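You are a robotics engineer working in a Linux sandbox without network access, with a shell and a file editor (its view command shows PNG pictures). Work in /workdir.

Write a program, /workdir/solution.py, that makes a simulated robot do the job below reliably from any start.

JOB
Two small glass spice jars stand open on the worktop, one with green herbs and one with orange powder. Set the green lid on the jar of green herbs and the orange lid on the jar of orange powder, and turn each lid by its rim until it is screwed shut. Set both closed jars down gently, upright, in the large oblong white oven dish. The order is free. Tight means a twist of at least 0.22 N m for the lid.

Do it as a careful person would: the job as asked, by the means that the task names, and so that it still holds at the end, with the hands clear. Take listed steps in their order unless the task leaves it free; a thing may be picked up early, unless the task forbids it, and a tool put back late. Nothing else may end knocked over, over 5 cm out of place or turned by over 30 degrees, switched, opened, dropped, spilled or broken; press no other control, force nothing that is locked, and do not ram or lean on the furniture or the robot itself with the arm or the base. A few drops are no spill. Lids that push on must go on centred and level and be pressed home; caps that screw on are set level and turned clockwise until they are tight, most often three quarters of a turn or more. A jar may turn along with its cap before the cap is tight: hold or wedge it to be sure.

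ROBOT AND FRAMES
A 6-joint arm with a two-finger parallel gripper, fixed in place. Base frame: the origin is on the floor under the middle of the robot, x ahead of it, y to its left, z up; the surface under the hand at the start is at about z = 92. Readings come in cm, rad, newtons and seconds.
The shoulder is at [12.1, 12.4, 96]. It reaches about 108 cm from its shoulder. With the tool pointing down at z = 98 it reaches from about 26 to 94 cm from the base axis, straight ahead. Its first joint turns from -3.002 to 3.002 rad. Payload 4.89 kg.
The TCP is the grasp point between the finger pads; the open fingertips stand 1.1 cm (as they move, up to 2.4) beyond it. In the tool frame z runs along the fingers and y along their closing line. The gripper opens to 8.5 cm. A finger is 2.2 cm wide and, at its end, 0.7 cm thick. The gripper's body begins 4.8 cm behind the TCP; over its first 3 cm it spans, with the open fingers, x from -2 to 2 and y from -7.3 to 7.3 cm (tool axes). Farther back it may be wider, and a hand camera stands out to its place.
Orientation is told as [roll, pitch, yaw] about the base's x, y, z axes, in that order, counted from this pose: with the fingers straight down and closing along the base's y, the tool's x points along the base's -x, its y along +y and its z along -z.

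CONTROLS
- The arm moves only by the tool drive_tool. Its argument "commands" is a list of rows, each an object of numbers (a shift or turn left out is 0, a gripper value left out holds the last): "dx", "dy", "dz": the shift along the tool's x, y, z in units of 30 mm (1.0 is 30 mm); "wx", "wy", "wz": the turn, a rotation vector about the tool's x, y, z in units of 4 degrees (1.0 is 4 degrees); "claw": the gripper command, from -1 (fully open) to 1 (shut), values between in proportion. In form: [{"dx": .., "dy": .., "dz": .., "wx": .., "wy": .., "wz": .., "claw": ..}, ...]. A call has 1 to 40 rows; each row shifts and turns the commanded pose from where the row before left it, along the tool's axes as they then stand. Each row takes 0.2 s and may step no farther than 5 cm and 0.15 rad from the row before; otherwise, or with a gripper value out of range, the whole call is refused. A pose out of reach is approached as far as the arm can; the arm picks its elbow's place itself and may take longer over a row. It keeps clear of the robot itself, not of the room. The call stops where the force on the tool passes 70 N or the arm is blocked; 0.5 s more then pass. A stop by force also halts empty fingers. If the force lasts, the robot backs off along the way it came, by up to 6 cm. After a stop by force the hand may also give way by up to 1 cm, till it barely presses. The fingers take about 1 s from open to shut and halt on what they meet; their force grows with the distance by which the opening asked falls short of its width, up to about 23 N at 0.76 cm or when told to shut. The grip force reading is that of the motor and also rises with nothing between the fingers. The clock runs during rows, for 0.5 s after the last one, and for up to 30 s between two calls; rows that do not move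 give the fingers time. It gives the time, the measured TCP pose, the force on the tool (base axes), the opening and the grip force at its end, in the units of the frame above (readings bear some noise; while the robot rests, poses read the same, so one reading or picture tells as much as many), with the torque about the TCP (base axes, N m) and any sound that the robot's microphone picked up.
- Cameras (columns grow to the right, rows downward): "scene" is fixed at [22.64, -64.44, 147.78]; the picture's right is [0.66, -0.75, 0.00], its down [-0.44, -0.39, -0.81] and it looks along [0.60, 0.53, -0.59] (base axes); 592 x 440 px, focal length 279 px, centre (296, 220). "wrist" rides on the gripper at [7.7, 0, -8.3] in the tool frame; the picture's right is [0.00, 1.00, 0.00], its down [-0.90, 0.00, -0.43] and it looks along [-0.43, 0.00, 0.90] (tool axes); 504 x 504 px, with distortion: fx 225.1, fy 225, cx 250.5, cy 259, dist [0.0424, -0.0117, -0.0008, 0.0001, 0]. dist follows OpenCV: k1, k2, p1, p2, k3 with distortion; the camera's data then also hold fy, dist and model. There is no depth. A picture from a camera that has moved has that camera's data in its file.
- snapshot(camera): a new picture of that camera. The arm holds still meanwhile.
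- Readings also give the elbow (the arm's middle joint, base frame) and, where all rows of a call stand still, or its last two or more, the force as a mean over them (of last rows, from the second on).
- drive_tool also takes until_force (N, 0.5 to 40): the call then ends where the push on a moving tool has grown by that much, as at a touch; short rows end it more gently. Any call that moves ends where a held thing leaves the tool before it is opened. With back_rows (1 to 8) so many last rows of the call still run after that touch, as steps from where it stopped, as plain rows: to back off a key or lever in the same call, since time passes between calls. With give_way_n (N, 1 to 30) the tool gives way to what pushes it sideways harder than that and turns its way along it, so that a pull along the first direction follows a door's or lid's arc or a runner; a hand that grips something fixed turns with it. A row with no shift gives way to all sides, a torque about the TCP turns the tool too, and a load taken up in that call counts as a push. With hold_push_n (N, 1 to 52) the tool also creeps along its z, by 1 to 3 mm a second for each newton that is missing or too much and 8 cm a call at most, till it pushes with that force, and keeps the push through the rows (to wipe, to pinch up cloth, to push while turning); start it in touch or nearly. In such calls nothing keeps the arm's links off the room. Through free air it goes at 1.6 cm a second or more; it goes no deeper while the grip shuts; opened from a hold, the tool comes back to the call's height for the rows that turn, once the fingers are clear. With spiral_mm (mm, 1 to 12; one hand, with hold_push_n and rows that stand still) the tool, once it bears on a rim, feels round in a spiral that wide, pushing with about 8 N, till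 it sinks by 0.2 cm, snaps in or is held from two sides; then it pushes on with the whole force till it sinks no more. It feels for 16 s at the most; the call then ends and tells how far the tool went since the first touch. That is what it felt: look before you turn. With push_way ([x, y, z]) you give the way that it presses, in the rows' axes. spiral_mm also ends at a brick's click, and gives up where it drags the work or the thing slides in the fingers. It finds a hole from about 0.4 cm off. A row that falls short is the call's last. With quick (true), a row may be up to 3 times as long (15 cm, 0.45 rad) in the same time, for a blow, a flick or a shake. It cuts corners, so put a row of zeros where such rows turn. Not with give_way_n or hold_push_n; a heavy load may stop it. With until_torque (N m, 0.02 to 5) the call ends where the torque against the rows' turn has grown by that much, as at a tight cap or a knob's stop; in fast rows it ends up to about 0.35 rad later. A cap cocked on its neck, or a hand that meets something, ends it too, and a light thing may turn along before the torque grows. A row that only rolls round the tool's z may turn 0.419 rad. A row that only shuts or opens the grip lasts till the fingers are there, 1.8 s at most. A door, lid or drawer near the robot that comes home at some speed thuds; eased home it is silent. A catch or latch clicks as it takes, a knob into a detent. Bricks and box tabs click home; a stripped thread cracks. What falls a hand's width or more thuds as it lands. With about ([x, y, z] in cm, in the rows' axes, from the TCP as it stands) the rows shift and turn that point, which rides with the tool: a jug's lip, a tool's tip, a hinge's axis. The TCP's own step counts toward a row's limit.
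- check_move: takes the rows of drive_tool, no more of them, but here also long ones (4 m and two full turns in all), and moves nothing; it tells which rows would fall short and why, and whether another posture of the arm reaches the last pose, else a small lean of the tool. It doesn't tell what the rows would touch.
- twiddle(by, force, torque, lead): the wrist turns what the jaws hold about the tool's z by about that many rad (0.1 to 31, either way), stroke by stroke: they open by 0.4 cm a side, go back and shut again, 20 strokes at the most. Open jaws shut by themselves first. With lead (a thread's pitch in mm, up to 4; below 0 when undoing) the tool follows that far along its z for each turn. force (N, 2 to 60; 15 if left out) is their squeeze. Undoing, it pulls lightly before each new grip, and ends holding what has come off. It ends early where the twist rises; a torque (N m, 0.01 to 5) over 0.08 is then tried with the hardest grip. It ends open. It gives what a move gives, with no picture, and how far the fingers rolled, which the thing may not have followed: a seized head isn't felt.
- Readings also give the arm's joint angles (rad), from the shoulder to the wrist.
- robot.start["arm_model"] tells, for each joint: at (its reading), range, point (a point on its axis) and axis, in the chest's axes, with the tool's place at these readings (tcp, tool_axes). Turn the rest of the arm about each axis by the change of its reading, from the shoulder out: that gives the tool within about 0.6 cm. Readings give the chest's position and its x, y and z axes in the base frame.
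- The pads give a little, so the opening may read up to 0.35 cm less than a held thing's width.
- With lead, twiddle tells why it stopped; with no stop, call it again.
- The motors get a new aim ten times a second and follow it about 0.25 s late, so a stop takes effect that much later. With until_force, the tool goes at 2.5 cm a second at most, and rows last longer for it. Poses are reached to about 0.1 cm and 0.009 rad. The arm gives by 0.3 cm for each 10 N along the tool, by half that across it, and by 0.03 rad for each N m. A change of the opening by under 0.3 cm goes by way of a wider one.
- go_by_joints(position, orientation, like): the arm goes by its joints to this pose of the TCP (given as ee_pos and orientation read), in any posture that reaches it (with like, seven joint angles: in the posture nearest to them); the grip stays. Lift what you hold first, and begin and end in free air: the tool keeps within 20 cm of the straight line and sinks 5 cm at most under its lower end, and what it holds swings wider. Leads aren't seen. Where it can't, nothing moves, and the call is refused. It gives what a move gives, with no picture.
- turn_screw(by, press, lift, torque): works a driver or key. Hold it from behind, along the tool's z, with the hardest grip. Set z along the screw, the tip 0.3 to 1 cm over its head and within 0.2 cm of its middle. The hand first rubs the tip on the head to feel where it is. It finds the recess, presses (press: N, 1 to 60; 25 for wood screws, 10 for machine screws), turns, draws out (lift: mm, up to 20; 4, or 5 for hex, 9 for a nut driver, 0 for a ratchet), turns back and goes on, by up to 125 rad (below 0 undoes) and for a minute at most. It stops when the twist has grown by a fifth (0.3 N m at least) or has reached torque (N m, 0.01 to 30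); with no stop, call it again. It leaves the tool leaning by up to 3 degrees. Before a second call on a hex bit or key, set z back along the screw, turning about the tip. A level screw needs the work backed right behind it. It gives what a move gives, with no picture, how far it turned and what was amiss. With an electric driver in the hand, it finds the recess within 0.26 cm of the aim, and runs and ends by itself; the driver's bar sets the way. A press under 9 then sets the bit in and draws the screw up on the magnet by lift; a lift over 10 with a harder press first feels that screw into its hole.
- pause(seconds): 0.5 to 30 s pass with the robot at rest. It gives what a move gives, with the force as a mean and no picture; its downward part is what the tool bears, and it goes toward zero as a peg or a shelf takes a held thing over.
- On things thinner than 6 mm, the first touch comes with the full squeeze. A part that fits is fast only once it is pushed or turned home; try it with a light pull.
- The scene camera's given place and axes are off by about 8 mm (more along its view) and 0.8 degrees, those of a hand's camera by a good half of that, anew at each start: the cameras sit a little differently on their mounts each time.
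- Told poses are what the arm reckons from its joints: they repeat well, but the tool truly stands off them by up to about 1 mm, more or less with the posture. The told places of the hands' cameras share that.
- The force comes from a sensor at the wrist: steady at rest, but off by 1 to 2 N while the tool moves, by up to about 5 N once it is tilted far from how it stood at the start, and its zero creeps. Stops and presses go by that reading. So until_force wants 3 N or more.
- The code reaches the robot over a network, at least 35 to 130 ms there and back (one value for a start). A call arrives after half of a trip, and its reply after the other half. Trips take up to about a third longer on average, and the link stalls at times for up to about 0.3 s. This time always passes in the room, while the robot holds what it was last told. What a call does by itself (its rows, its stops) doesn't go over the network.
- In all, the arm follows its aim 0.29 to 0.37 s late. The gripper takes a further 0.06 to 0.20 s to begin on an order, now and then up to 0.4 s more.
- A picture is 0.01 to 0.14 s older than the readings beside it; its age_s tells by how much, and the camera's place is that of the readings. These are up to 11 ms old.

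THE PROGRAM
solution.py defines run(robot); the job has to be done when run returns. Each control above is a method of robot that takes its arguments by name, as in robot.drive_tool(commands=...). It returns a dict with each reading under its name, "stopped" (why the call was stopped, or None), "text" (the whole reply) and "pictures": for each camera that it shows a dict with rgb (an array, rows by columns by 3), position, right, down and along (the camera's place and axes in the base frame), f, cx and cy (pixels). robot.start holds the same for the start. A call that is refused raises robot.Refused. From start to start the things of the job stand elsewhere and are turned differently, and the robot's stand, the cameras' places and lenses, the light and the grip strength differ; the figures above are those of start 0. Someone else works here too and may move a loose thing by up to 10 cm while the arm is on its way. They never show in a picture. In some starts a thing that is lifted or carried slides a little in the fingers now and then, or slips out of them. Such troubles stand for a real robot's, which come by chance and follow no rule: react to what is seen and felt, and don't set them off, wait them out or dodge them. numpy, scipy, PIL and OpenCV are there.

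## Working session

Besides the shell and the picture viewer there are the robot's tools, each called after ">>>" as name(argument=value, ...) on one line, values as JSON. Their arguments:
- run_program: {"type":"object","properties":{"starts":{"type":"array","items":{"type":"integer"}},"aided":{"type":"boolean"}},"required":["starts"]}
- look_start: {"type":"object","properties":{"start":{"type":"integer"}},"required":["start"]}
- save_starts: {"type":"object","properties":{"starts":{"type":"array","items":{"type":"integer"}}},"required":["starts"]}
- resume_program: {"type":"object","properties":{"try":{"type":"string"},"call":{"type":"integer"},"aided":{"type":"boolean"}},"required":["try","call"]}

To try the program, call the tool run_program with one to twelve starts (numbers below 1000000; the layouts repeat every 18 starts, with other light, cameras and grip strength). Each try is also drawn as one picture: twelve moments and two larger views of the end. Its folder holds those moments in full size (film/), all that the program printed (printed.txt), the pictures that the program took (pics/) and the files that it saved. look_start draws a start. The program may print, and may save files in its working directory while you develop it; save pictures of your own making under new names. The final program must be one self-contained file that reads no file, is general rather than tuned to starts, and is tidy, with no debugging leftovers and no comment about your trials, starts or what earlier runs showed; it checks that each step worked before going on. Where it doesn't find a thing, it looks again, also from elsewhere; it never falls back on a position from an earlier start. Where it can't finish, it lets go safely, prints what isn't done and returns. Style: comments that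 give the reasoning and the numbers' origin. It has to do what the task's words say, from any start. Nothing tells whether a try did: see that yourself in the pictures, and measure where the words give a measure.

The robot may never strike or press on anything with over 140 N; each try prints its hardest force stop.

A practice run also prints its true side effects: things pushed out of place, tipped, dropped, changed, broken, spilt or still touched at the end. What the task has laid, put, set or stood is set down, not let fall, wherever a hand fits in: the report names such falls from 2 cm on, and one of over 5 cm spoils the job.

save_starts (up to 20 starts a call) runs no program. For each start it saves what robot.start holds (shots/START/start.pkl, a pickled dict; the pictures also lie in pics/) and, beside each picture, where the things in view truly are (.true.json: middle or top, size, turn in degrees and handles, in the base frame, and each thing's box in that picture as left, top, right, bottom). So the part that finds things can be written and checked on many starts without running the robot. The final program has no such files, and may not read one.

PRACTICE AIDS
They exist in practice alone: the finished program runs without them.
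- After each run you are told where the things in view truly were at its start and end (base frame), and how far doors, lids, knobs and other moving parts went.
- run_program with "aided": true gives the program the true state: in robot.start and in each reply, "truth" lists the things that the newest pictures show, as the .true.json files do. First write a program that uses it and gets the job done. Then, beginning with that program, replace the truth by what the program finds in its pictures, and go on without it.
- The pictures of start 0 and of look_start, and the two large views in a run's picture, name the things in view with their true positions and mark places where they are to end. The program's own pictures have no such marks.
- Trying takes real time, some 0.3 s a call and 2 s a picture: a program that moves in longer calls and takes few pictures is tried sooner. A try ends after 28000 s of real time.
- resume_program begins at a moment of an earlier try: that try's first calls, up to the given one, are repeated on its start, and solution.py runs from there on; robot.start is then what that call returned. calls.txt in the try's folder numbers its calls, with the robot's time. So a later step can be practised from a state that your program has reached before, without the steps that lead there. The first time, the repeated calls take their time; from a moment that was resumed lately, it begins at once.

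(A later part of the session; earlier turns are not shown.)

```bash
cd /workdir && sed -n 720,1060p src.py
```

```text
        self.camera_offset = np.array([CAMERA_ARM, 0.0, 0.0])
        self.jars = [Jar('orange powder', Lid('orange')), Jar('green herbs', Lid('green'))]
        self.dish = None
        self.clutter = self.room = np.empty((0, 3))
        self.blocked = []       # places where something unseen was in the way

    @property
    def loose(self):
        """The things that have been found and stand or lie about."""
        things = self.jars + [jar.lid for jar in self.jars if not jar.lidded]
        held = self.arm.grasp and self.arm.grasp.thing
        return [thing for thing in things if thing.centre is not None and thing is not held]

    def ground(self, point):
        return DISH_FLOOR if self.dish and self.dish.covers(point) else TABLE

    # ---- Finding the way -------------------------------------------------------------------

    def obstacles(self, without=()):
        parts = [thing for thing in self.loose + [self.dish] if thing and thing not in without]
        return cKDTree(np.concatenate([self.clutter] + [part.points() for part in parts]))

    def gap(self, pose, obstacles, opening=None):
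        """The least distance between the hand at pose and anything else. The pads and what they
        hold are meant to go down to the worktop, so their distance from that doesn't count."""
        centres, radii = self.arm.balls(pose, opening or self.arm.opening)
        over_table = (centres[:, 2] - radii - TABLE)[2:][radii[2:] > 0]
        return min(np.min(obstacles.query(centres)[0] - radii), over_table.min() + 1)

    def travel(self, goal):
        """Up, across and down to goal, no higher than needed: what slips then falls least."""
        start, obstacles = self.arm.pose, self.obstacles()
        lowest = max(start.position[2], goal.position[2])
        for z in lowest + np.arange(25):
            first, last = start.at(z).pulled_in(), goal.at(z).pulled_in()
            gaps = np.array([self.gap(pose, obstacles)
                             for pose in [first] + first.line_to(last, 1.0, 0.15)])
            # Out of a tight place, and into one, it is enough that the gap widens steadily.
            ramp = 0.1 * np.arange(len(gaps))
            if np.all(gaps >= np.minimum(gaps[0] + ramp, gaps[-1] + ramp[::-1]).clip(max=MARGIN)):
                break
        if z > start.position[2] + 0.3:
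            self.arm.move(first)
        self.arm.move(last)
        if goal.position[2] >= CLOSE_HEIGHT - 0.1 and z > goal.position[2] + 0.3:
            self.arm.move(goal)
        elif np.linalg.norm(goal.position - last.position) > 0.3:
            self.arm.approach(goal)

    def rise(self, z):
        pose = self.arm.pose
        if pose.position[2] < z:
            self.arm.move(pose.at(z).pulled_in())

    def free_spots(self, near, farthest=72):
        """Places with room for the open hand all round, the nearest first. They lie where the
        arm reaches with ease and off the line on which the dish would be loaded."""
        spots = self.room[np.all(np.round(self.room[:, :2]) % 3 == 0, 1)]     # one in 3 by 3 cm
        away = level_distance(spots, SHOULDER)
        spots = spots[(away > 45) & (away < farthest) & ~self.dish.covers(spots)]
        room = cKDTree(self.obstacles().data[:, :2]).query(spots[:, :2])[0]
        # Each cm that is missing from 9 cm of room counts like 10 cm more of the way.
        return spots[np.argsort(level_distance(spots, near) + 10 * np.maximum(9 - room, 0))[:16]]

    # ---- Looking ---------------------------------------------------------------------------

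    def snapshot(self):
        view = View(self.robot.snapshot(camera='wrist')['pictures']['wrist'], self.mount)
        if len(self.room):
            view.balance(self.room[~self.dish.covers(self.room, 4)])
        pose = self.arm.pose
        self.camera_offset = pose.axes.T @ (view.camera()[0] - pose.position)
        if self.arm.grasp:
            self.gauge(view)
            view.hide(self.arm.grasp.thing.points())
        return view

    def look(self, for_dish=False):
        """A new view, with all that has been moved since the last one put right. Unless the dish
        is what matters, it is trusted where the view shows too little of its rim."""
        view, pose = self.snapshot(), self.arm.pose
        for thing in self.loose:
            patch = grid(thing.spot, 1.0, 0.5)
            if (view.sample(view.clear, grid(thing.spot, 3, 1)).min() > 0.99
                    and view.sample(view.mask(thing.tint), patch).mean() < 0.1):
                spot = vote([view], thing.tint, thing.spot, 14, [thing.spot[2]])
                if spot is not None:
                    thing.centre = thing.centre + spot - thing.spot
        contrast, count = rim_contrast([view], self.dish)
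        if contrast < 0.45 and (for_dish or count > 30):
            self.search_dish()
            self.travel(pose)
        return view

    def gauge(self, view):
        """Measure how a held lid, or the lid of a held jar, sits in the fingers."""
        grasp, pose = self.arm.grasp, self.arm.pose
        thing = grasp.thing
        if not grasp.firm or (isinstance(thing, Jar) and not thing.lidded):
            return
        # One view tells depth poorly, so a slide straight down is tried first.
        for leeway in (np.array([UP, 0.05 * pose.axes[:, 1]]), ANY_WAY):
            spot, _, misfit = fit_lid([view], thing.tint, thing.spot, thing.axis, leeway)
            if misfit < 1.2:
                grasp.offset = grasp.offset + pose.axes.T @ (spot - thing.spot)
                thing.centre = grasp.centre(pose)
                return

    def visit(self, stations):
        """Views from these survey stations."""
        views = []
        for distance, angle, twist in stations:
            place = at_height(SHOULDER + distance * heading(angle), SURVEY_HEIGHT)
            self.travel(Pose(place, angle + twist))
            views.append(self.snapshot())
        return views

    def survey(self):
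        """Correct the camera's mount, find all the things and map what else stands about."""
        self.arm.open(FULL_OPENING)
        views = self.visit(SURVEY)
        calibrate(views, self.mount)
        things = self.jars + [jar.lid for jar in self.jars]
        for more in ([], WIDER_SURVEY):
            views += self.visit(more)
            bare, _ = bare_worktop(views)
            for view in views:
                view.balance(CELLS[bare])
            self.dish = self.dish or find_dish(views)
            for thing in things:
                level = TABLE + thing.height / 2
                spot = vote(views, thing.tint, MAP_MIDDLE, MAP_REACH, [level + thing.mark])
                if spot is not None:
                    thing.centre = at_height(spot, level)
            if self.dish and len(self.loose) == len(things):
                break
        if self.dish is None:
            raise Stuck('the oven dish was not found')
        for view, part in itertools.product(views, self.loose + [self.dish]):
            view.hide(part.points())
        self.clutter, self.room = clutter_and_room(*bare_worktop(views))
        # From one height alone a shift of the camera is hard to tell from a tilt.
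        close = self.look_round(self.free_spots(self.arm.pose.position)[0], CLOSE_HEIGHT)
        calibrate(views[:len(SURVEY)] + close, self.mount)

    def look_round(self, point, z=SEARCH_HEIGHT):
        """Three views of a place from above. Rolling the wrist alone moves the camera by 13 cm,
        enough to tell heights."""
        views, rolls = [], [-2.1, 0.0, 2.1]
        for roll in rolls if self.arm.roll < 0 else rolls[::-1]:
            self.travel(Pose(at_height(point, z), yaw_for_roll(point, roll)).pulled_in())
            views.append(self.snapshot())
        return views

    def search_dish(self):
        """Find the dish anew, from views that show it whole: a part of its rim fits anywhere
        along that side."""
        dish = (find_dish(self.look_round(self.dish.centre))
                or find_dish(self.visit(SURVEY + WIDER_SURVEY)))
        if dish is None:
            raise Stuck('the oven dish was not found')
        self.dish = dish

    def search(self, thing):
        """Find a thing that isn't where it was, and how it stands or lies: first near its last
        place, then all over the worktop."""
        if thing.centre is not None and self.locate(self.look_round(thing.centre), thing):
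            return
        views = self.visit(SURVEY + WIDER_SURVEY)
        spot = vote(views, thing.tint, MAP_MIDDLE, MAP_REACH, TABLE + np.arange(1, 11, 1.5))
        if spot is not None:
            thing.centre = spot
        if spot is None or not self.locate(self.look_round(spot), thing):
            raise Stuck(f'the {thing.name} was not found')

    def locate(self, views, thing):
        """Take a thing's place, height and axis from several views; False if they don't show it."""
        levels = TABLE + np.arange(0.8, 12, 0.8)
        spot = vote(views, thing.tint, thing.centre, 24, levels)
        if spot is None:
            return False
        axis = UP
        if isinstance(thing, Lid):
            guesses = [UP, *heading(np.radians([0, 45, 90, 135]))]
            spot, axis, _ = min((fit_lid(views, thing.tint, spot, guess, ANY_WAY, 0.3)
                                 for guess in guesses), key=lambda fit: fit[2])
            axis = UP if abs(axis[2]) > 0.7 else unit(at_height(axis, 0))
            thing.top_known &= not thing.fallen or spot[2] > TABLE + SEATED - 1
        elif thing.lidded:
            spot, _, _ = fit_lid(views, thing.tint, spot, UP, ANY_WAY, 0.5)
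            rise = (spot[2] - self.ground(spot) - JAR_RADIUS) / (CLOSED - JAR_RADIUS)
            if rise < 0.85:
                body = vote(views, thing.contents, spot, 9, levels)
                if body is None:
                    return False
                rise = rise if rise > 0.15 else 0.0     # its top may rest on the dish's rim
                axis = unit(at_height(spot - body, 0)) * np.sqrt(1 - rise ** 2) + rise * UP
                spot, _, _ = fit_lid(views, thing.tint, spot, axis, ANY_WAY)
        elif spot[2] - self.ground(spot) < 4:
            raise Stuck(f'the open {thing.name} has fallen over')
        thing.axis, thing.fallen = axis, False
        thing.centre = spot - thing.mark * axis
        resting = self.ground(thing.centre) + thing.half_extent
        if thing.centre[2] < resting + (1.0 if isinstance(thing, Lid) else 3.0):
            thing.centre = at_height(thing.centre, resting)
        return True

    def vantage(self, point, yaw):
        """A pose, with about this yaw, that has the camera straight above point."""
        poses = [Pose(at_height(point, CLOSE_HEIGHT), y) for y in [yaw, *all_yaws(point)]]
        poses = [pose.shifted(-at_height(pose.axes @ self.camera_offset, 0)) for pose in poses]
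        return min((pose for pose in poses if pose.reachable(np.inf)), key=lambda pose:
                   abs(pose.yaw - yaw) + 5 * max(pose.posture()[0] - SPAN, 0)).pulled_in()

    def pinpoint(self, view, thing):
        """Where one view shows the thing's spot, and whether its outline could be fitted."""
        spot = vote([view], thing.tint, thing.spot, 13, [thing.spot[2]])
        if spot is None:
            return None, False
        if isinstance(thing, Jar) and not thing.lidded:
            bore = fit_bore(view, thing.tint, spot)
            return (spot, False) if bore is None else (bore, True)
        fitted, _, misfit = fit_lid([view], thing.tint, spot, thing.axis, LEVEL_WAYS)
        return (fitted, True) if misfit < 1.5 else (spot, False)

    def find(self, thing, yaw):
        """Measure a thing's place from straight above, where its height doesn't matter."""
        for _ in range(5):
            aim = thing.spot
            self.travel(self.vantage(aim, yaw))
            spot, fitted = self.pinpoint(self.look(), thing)
            if spot is None:
                self.search(thing)
                continue
            thing.centre = thing.centre + spot - thing.spot
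            if level_distance(spot, aim) < (1.0 if fitted else 0.35):
                return
        raise Setback(f'the {thing.name} could not be made out')

    # ---- Picking and putting ---------------------------------------------------------------

    def grasp_pose(self, thing, yaw, lean):
        """The pads' lowest corner stays 0.2 cm above what the thing rests on. A jar is held over
        its middle, low enough for a slide to be harmless."""
        drop = (TIP - PINCH) * np.cos(lean) + PAD_HALF * abs(np.sin(lean)) + 0.2
        # A lid on its edge is held where the pads will clear the worktop once it lies flat.
        along = 0.6 if isinstance(thing, Jar) else drop - LID_HEIGHT / 2
        pinch = thing.centre + along * thing.axis
        pinch[2] = max(pinch[2], thing.centre[2] - thing.half_extent + drop)
        pose = Pose(pinch, yaw, lean)
        return pose.shifted(-PINCH * pose.axes[:, 2])

    @staticmethod
    def above(pose, thing):
        """pose, raised till the fingertips are 1.2 cm over the thing."""
        lowest = TIP * np.cos(pose.lean) + PAD_HALF * abs(np.sin(pose.lean))
        return pose.at(thing.centre[2] + thing.half_extent + lowest + 1.2)

    def plan_grasp(self, thing):
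        """The roomiest grasp in reach. An upright thing is taken from straight above where that
        can be done. Any other is taken with a lean that leaves room to lean as far the other
        way, which turns it by a quarter."""
        yaws = all_yaws(thing.centre)
        if np.sin(thing.tilt) > 0.2:     # the closing line has to cross its axis
            along = np.arctan2(thing.axis[1], thing.axis[0]) + np.pi * np.arange(-2, 3)
            yaws = along[(along > yaws.min() - 0.5) & (along < yaws.max() + 0.5)]
        obstacles, options = self.obstacles([thing]), []
        for yaw in yaws:
            pitch = np.arctan2(thing.axis @ heading(yaw), thing.axis[2])
            wanted = np.array([pitch / 2] if abs(pitch) < 2 else [-np.pi / 4, np.pi / 4])
            for lean in [*wanted, *np.radians([0, -15, 15, -30, 30])]:
                pose = self.grasp_pose(thing, yaw, lean)
                if pose.reachable() and self.above(pose, thing).reachable():
                    gap = self.gap(pose, obstacles, 2 * thing.radius + SPARE)
                    miss = np.min(np.abs(wanted - lean))
                    options.append((-min(gap, 2.5) + 3 * max(0.3 - gap, 0) + 2 * (miss > 0.01)
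                                    + miss + 0.08 * abs(yaw - self.arm.pose.yaw), pose))
        if not options:
            raise Stuck(f'the {thing.name} is out of reach')
        return min(options, key=lambda option: option[0])[1]

    def pick(self, thing):
        """Lift a thing a little; gives the weight that came along."""
        self.arm.open(2 * thing.radius + SPARE)
        for _ in range(3):
            self.find(thing, self.plan_grasp(thing).yaw)
            pose, found = self.plan_grasp(thing), thing.spot
            self.travel(self.above(pose, thing))
            if thing.tilt > 0.3:    # from here a lying jar may hide its own lid
                break
            # A last look: it may have been moved meanwhile. Seen askew, the contents of an open
            # jar seem up to 2 cm off.
            spot, fitted = self.pinpoint(self.look(), thing)
            if spot is not None and level_distance(spot, found) < (0.7 if fitted else 2.2):
                break
        else:
            raise Setback(f'the {thing.name} does not stay where it was seen')
        self.arm.approach(pose)
        empty = self.arm.weigh()
        self.arm.grip(thing.radius)
        held = self.arm.pose
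        pitch = np.arctan2(thing.axis @ heading(pose.yaw), thing.axis[2])
        offset = held.axes.T @ (thing.centre - held.position) * [1, 0, 1]   # the pads centre it
        self.arm.grasp = Grasp(thing, offset, wrap(pitch - pose.lean))
        weight = self.arm.heft(pose.shifted(MARGIN * UP)) - empty
        if isinstance(thing, Jar) and weight < JAR_WEIGHT / 2:      # it has stayed on its foot
            self.arm.mistrust()
        return weight

    def plan_put(self, spots):
        """A pose that rests the held thing on one of the spots, the earlier the better, and as
        near to upright as the tool's lean allows."""
        grasp, obstacles, options = self.arm.grasp, self.obstacles(), []
        pitch = next(p for p in (0, np.pi / 2, -np.pi / 2, np.pi)
                     if abs(wrap(p - grasp.tilt)) <= MAX_LEAN)
        thing = grasp.thing
        level = thing.radius if abs(np.sin(pitch)) > 0.5 else thing.height / 2
        for rank, spot in enumerate(spots):
            blocked = sum(max(6 - level_distance(spot, place), 0) for place in self.blocked)
            for yaw in all_yaws(spot):
                pose = grasp.pose(at_height(spot, self.ground(spot) + level), yaw, pitch)
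                # What isn't upright yet needs room for the leaning hand that will turn it.
                poses = [pose, replace(pose, lean=np.sign(pitch) * np.pi / 4)] if pitch else [pose]
                if all(p.reachable() and p.at(CLOSE_HEIGHT).reachable() for p in poses):
                    gap = min(self.gap(p, obstacles, 2 * thing.radius + SPARE) for p in poses)
                    options.append((-min(gap, 2.5) + 3 * max(0.3 - gap, 0) + 0.1 * rank + blocked
                                    + 0.2 * abs(yaw - self.arm.pose.yaw), pose))
        if not options:
            raise Setback(f'there is no place in reach for the {thing.name}')
        return min(options, key=lambda option: option[0])[1]

    def put(self, spots):
        """Set the held thing down on one of the spots, and take the hand off it."""
        thing, pose = self.arm.grasp.thing, self.plan_put(spots)
        try:
            self.travel(pose.shifted(HOVER * UP))
        except Setback:
            if self.arm.grasp:
                self.blocked.append(pose.position)
            raise
        self.lower(pose.shifted(-(1.0 + DEEP_SLIDE) * UP))
```

```bash
cd /workdir && sed -n 1060,1400p src.py
```

```text
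        self.lower(pose.shifted(-(1.0 + DEEP_SLIDE) * UP))
        self.arm.open(2 * thing.radius + SPARE)
        thing.settle()
        thing.centre = at_height(thing.centre, self.ground(thing.centre) + thing.half_extent)
        self.arm.move(self.above(replace(pose, position=self.arm.pose.position), thing), 1.5)

    def lower(self, lowest):
        """Lower what is held till it rests. A second touch at the same height shows that the
        first was no jolt of the sensor."""
        touches = [np.inf]
        while len(touches) < 5 and (len(touches) < 3 or touches[-2] - touches[-1] > 0.15):
            if not self.arm.feel(lowest):
                raise Setback(f'the {self.arm.grasp.thing.name} found nothing to stand on')
            touches.append(self.arm.pose.position[2])

    def fetch(self, thing):
        """Bring a thing to a free place well within reach."""
        self.pick(thing)
        self.put(self.free_spots(thing.centre, 72 if thing.tilt < 0.3 else 64))

    def feel_for_top(self, lid):
        """Tell which side of a flat lid is up: shut fingers sink into one that lies open."""
        self.find(lid, self.arm.pose.yaw)
        pose = self.plan_grasp(lid)
        pose = pose.shifted(at_height(lid.centre - pose.position - TIP * pose.axes[:, 2], 0))
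        self.arm.open(0.0)
        self.travel(self.above(pose, lid))
        covered = self.arm.feel(self.above(pose, lid).shifted(-(1.2 + LID_HEIGHT / 2) * UP))
        self.arm.move(self.above(pose, lid))
        lid.axis, lid.top_known = UP if covered else -UP, True

    def set_upright(self, thing):
        """Turn a thing that has fallen back on its foot, a quarter turn at a time."""
        for _ in range(6):
            if thing.fallen or thing.centre is None:
                self.search(thing)
            if isinstance(thing, Lid) and not thing.top_known and np.sin(thing.tilt) < 0.3:
                self.feel_for_top(thing)
            if thing.tilt < 0.3:
                return
            self.fetch(thing)
        raise Setback(f'the {thing.name} could not be set upright')

    # ---- Closing a jar ---------------------------------------------------------------------

    def lid_pose(self, point, yaw, turned=np.inf):
        """The upright hand round the lid of a jar at point, with the fingertips 0.3 cm short of
        the lid's lower edge and so well clear of the jar's shoulder."""
        level = max(SEATED - PITCH * turned / (2 * np.pi), CLOSED)
        return Pose(at_height(point, self.ground(point) + level - LID_HEIGHT / 2 + 0.3 + TIP), yaw)

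    def workable(self, point, jar):
        """Whether the hand can press and turn all round over a jar that stands at point."""
        obstacles = self.obstacles([jar, jar.lid])
        poses = [self.lid_pose(point, yaw) for yaw in all_yaws(point)[::2]]
        return poses[0].reachable(WORK_SPAN) and all(
            self.gap(pose, obstacles, REGRIP_OPENING) > 0.5 for pose in poses)

    def seat(self, jar):
        """Set the held lid on the jar. On the glass rim it stops 1.1 cm higher than on the
        thread; it is then lifted and tried a little to the side, since pushing it across
        would tip the jar. A lid that sits right catches, so that a light pull lifts the jar."""
        for tries in (HOPS[:7], HOPS, HOPS):
            yaw = yaw_for_roll(jar.centre, WOUND_BACK)
            self.find(jar, yaw)
            if not self.workable(jar.centre, jar):
                raise Setback(f'the {jar.name} has been moved to where it cannot be closed')
            seated = at_height(jar.centre, self.ground(jar.centre) + SEATED)
            self.travel(self.arm.grasp.pose(seated + 3.0 * UP, yaw))
            lid_alone, pulls = self.arm.weigh(), 0
            for hop in tries:
                over = self.arm.grasp.pose(seated + hop + 1.7 * UP, yaw)
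                self.arm.move(over, 0.5)
                touched = self.arm.feel(over.shifted(-2.6 * UP))
                high = jar.lid.centre[2] - seated[2]
                load = self.arm.heft(over if high > 0.5 else self.arm.pose.shifted(0.6 * UP))
                pulls = pulls + 1 if touched and load - lid_alone > JAR_WEIGHT / 2 else 0
                # The height misleads if the lid has slid in the fingers; a second pull settles it.
                if pulls > (high > 0.5):
                    return
                if not touched or high > 1.6:
                    break
            self.rise(CLOSE_HEIGHT)
        jar.lid.top_known = False
        raise Setback(f'the {jar.lid.name} does not go on')

    def grip_lid(self, jar, yaw):
        """Take the lid on its jar by the rim, be the hand round it already or elsewhere."""
        pose = self.lid_pose(jar.centre, yaw, jar.turned)
        if np.linalg.norm(self.arm.pose.position - pose.position) < 1.5:
            self.loosen()
            self.arm.move(pose)
        else:
            self.arm.open(2 * LID_RADIUS + SPARE)
            self.find(jar, yaw)
            pose = self.lid_pose(jar.centre, yaw, jar.turned)
            self.travel(self.above(pose, jar))
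            self.arm.approach(pose)
        self.arm.grip(LID_RADIUS)

    def loosen(self):
        """Open the fingers round a lid. Any push is eased first, lest the jar be flicked away."""
        if self.arm.opening < REGRIP_OPENING - 0.5:
            self.arm.drive([{}] * 4, hold_push_n=2)
            self.arm.open(REGRIP_OPENING)

    def press_and_turn(self, jar, push, degrees, rows, torque=None, shove=np.zeros(3)):
        """Push on the gripped lid, with a level shift of shove, and turn it clockwise by degrees
        a row. True if it took this torque, which ends the turn."""
        dx, dy, _ = (self.arm.pose.axes.T @ shove / 3 / 4).tolist()
        self.arm.drive([{'dx': dx, 'dy': dy}] * 4, hold_push_n=push)
        # The stop counts from the twist that the stroke before has left.
        left = np.clip(self.arm.reading['moment'][2], 0, 0.08)
        stop = {'until_torque': float(torque - left)} if torque else {}
        took = self.arm.drive([{'wz': degrees / 4}] * rows, hold_push_n=push, **stop)
        jar.centre = at_height(self.arm.pose.position, jar.centre[2])
        return took

    def run_down(self, jar):
        """Turn the seated lid till it bites. A push of 20 N holds the jar against 0.14 N m."""
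        for _ in range(3):
            self.grip_lid(jar, yaw_for_roll(jar.centre, WOUND_BACK))
            if self.arm.opening > 2 * LID_RADIUS + 0.1:
                break
            roll = self.arm.roll
            rows = int(np.degrees(ROLL_LIMIT - roll) / 14)
            bites = self.press_and_turn(jar, 20, 14, rows, 0.12)
            jar.turned += self.arm.roll - roll
            if bites and jar.turned > np.pi:    # a stop within half a turn is only a jolt
                jar.closed = True
                return
        jar.count_lid(False)        # it sits askew, and has to come off again
        raise Setback(f'the {jar.lid.name} does not screw down')

    def stroke(self, jar, share, degrees, rows, **options):
        """A stroke on the closed lid, under a push of this share of the grip force. The pads
        creep down the lid meanwhile, and are set back before they come to rest on the glass."""
        def sunk():
            return self.lid_pose(jar.centre, 0).position[2] - self.arm.pose.position[2]

        if sunk() > 0.35 or self.arm.roll + np.radians(degrees * rows) > ROLL_LIMIT:
            self.grip_lid(jar, yaw_for_roll(jar.centre, -1.8))
        push = min(share * self.arm.reading['finger_force'], MAX_PUSH)
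        return self.press_and_turn(jar, push, degrees, rows, **options) and sunk() < 1.0

    def tighten(self, jar, strokes, shove=np.zeros(3)):
        """Work the gripped lid with these strokes, and prove it with a slow one."""
        for stroke in strokes:
            self.stroke(jar, *stroke, shove=shove)
        jar.tight = any(self.stroke(jar, 1.35, 6, 10, torque=PROOF, shove=shove) for _ in range(3))

    def brace_spots(self, jar):
        """Places beside the dish's long sides, the best first. Near the middle of a side the
        dish resists most and doesn't turn."""
        options = []
        for u, side in itertools.product((0, -2, 2, -4, 4, -7, 7), (-1, 1)):
            spot = self.dish.world([u, side * (DISH_HALF[1] + JAR_RADIUS + 1.5)], TABLE)
            if level_distance(self.room, spot).min() < 1.5 and self.workable(spot, jar):
                room = self.obstacles([jar, self.dish]).query(spot + UP)[0]
                options.append((abs(u) + 0.1 * level_distance(spot, jar.centre)
                                + 5 * max(6 - room, 0), spot))
        return [spot for _, spot in sorted(options, key=lambda option: option[0])]

    def brace(self, jar):
        """Tighten with the jar pressed against the outside of the dish's rim. The dish slides at
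        about 7 N, and the friction of that much adds some 0.05 N m to what holds the jar."""
        self.carry_to_dish(jar, lambda: self.brace_spots(jar))
        inward = -np.sign(self.dish.local(jar.centre)[1]) * heading(self.dish.angle + np.pi / 2)
        self.grip_lid(jar, yaw_for_roll(jar.centre, WOUND_BACK))
        pose = self.arm.pose
        self.arm.move(pose.shifted(0.3 * UP), 0.3)
        touched = self.arm.feel(pose.shifted(0.3 * UP + 3 * inward))
        self.arm.feel(self.arm.pose.shifted(-1.0 * UP))
        jar.centre = start = at_height(self.arm.pose.position, jar.centre[2])
        if not touched:
            raise Setback('the dish is not where it was seen')
        # The arm gives 0.15 cm for 10 N across, so this shove keeps the dish at its slide.
        self.tighten(jar, BRACED_STROKES, 0.15 * inward)
        self.dish.centre = self.dish.centre + inward * max((jar.centre - start) @ inward - 0.2, 0)

    def cap(self, jar):
        """Bring the jar to where it can be closed, and set its lid on it."""
        lid = jar.lid
        self.set_upright(jar)
        self.set_upright(lid)
        on_top = lid.centre[2] > jar.centre[2]      # it may sit right there, or askew
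        if not on_top and not self.workable(jar.centre, jar):
            self.fetch(jar)
        if self.pick(lid) < JAR_WEIGHT / 2 or not on_top:
            if on_top or abs(self.arm.grasp.tilt) > 0.1:    # it isn't square in the fingers
                self.put(self.free_spots(lid.centre))
                self.pick(lid)
            self.seat(jar)
        self.lower(self.arm.pose.shifted(-3.0 * UP))
        self.arm.open(REGRIP_OPENING)
        jar.centre = at_height(lid.centre, jar.centre[2])
        jar.count_lid(True)

    # ---- Into the dish ---------------------------------------------------------------------

    def stowed(self, jar):
        return (jar.placed and not jar.fallen and jar.tilt < 0.3
                and self.dish.covers(jar.centre, -JAR_RADIUS))

    def dish_spots(self):
        """Places on the dish's floor, well off its walls; 10 cm apart leaves room for the hand."""
        places = [(5, 0), (-5, 0), (8, 0), (-8, 0), (0, 0)] + list(
            itertools.product((-8, -4, 0, 4, 8), (-3.5, 3.5)))
        return self.dish.world(places, DISH_FLOOR)

    def carry_to_dish(self, jar, spots):
        """Put the jar on one of spots(), which go with the dish, wherever that is by then."""
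        self.pick(jar)
        for _ in range(3):
            pose, dish = self.plan_put(spots()), self.dish
            over_rim = DISH_RIM + HOVER - self.ground(pose.position)
            self.travel(pose.shifted(over_rim * UP).pulled_in())
            self.look(for_dish=True)
            if self.dish is dish or level_distance(self.dish.centre, dish.centre) < 2:
                break
        self.put(spots())

    # ---- All together ----------------------------------------------------------------------

    def free_hand(self):
        """Set down what is still held, open and get clear."""
        if self.arm.grasp:
            thing = self.arm.grasp.thing
            self.rise(self.arm.pose.position[2] + MARGIN)
            self.put(self.free_spots(thing.centre))
        elif self.arm.reading['ft_force'][2] > TOUCH:
            self.loosen()
        self.arm.open(max(self.arm.opening, 2 * JAR_RADIUS + SPARE))
        self.rise(CLOSE_HEIGHT)

    def advance(self, jar):
        """Do what is left to do for this jar."""
        if not jar.lidded:
            self.cap(jar)
        if not jar.closed:
            self.run_down(jar)
            self.tighten(jar, BRISK_STROKES)
            jar.tightened = jar.tight and self.arm.reading['finger_force'] > STRONG_GRIP
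            self.free_hand()
        jar.placed = False
        self.set_upright(jar)
        if not jar.tightened:
            if self.brace_spots(jar):
                self.brace(jar)
            else:
                self.grip_lid(jar, yaw_for_roll(jar.centre, WOUND_BACK))
                self.tighten(jar, BRACED_STROKES)
            jar.tightened = True
            self.free_hand()
        self.carry_to_dish(jar, self.dish_spots)
        jar.placed = True

    def attend(self, jar):
        """Work on a jar till it is in the dish; False if that can't be done."""
        for _ in range(8):
            try:
                self.free_hand()
                self.advance(jar)
                return True
            except Setback as setback:
                print(f'Trying again: {setback}.')
            except Stuck as reason:
                print(f'Giving up on the {jar.name}: {reason}.')
                break
        return False

    def inspect(self, jars):
        """See afresh where the dish is and how the jars stand."""
        self.arm.open(FULL_OPENING)
        views = self.look_round(self.dish.centre)
        self.dish = find_dish(views) or self.dish
        for jar in jars:
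            jar.fallen = not self.locate(views, jar)

    def do(self):
        self.survey()
        # The nearer jar goes first, which clears the way to the other.
        jars = sorted(self.jars, key=lambda jar: np.inf if jar.centre is None
                      else level_distance(jar.centre, SHOULDER))
        for _ in range(3):
            jars = [jar for jar in jars if self.stowed(jar) or self.attend(jar)]
            self.free_hand()
            self.inspect(jars)
            if all(self.stowed(jar) for jar in jars):
                break

    def retire(self):
        """Leave the hand empty, open and well above everything. What finds no free place is
        let go on whatever bears it."""
        for last_resort in (False, False, True, True):
            try:
                if last_resort and self.arm.grasp:
                    self.lower(self.arm.pose.at(TABLE))
                    self.arm.open(FULL_OPENING)
                self.free_hand()
                self.rise(SEARCH_HEIGHT)
                return
            except Setback as setback:
                print(f'While clearing the hand: {setback}.')

    def report(self):
        for jar in self.jars:
            missing = [step for step, done in (
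                ('its lid is not screwed on', jar.closed),
                (f'its lid was not felt to take {TIGHT} N m', jar.tight),
                ('it does not stand in the dish', self.dish and self.stowed(jar))) if not done]
            print(f"The {jar.name} is {'NOT DONE: ' + '; '.join(missing) if missing else 'done'}.")


def run(robot):
    job = Job(robot)
    try:
        job.do()
    except (Setback, Stuck) as trouble:
        print(f'Stopping: {trouble}.')
    job.retire()
    job.report()
```

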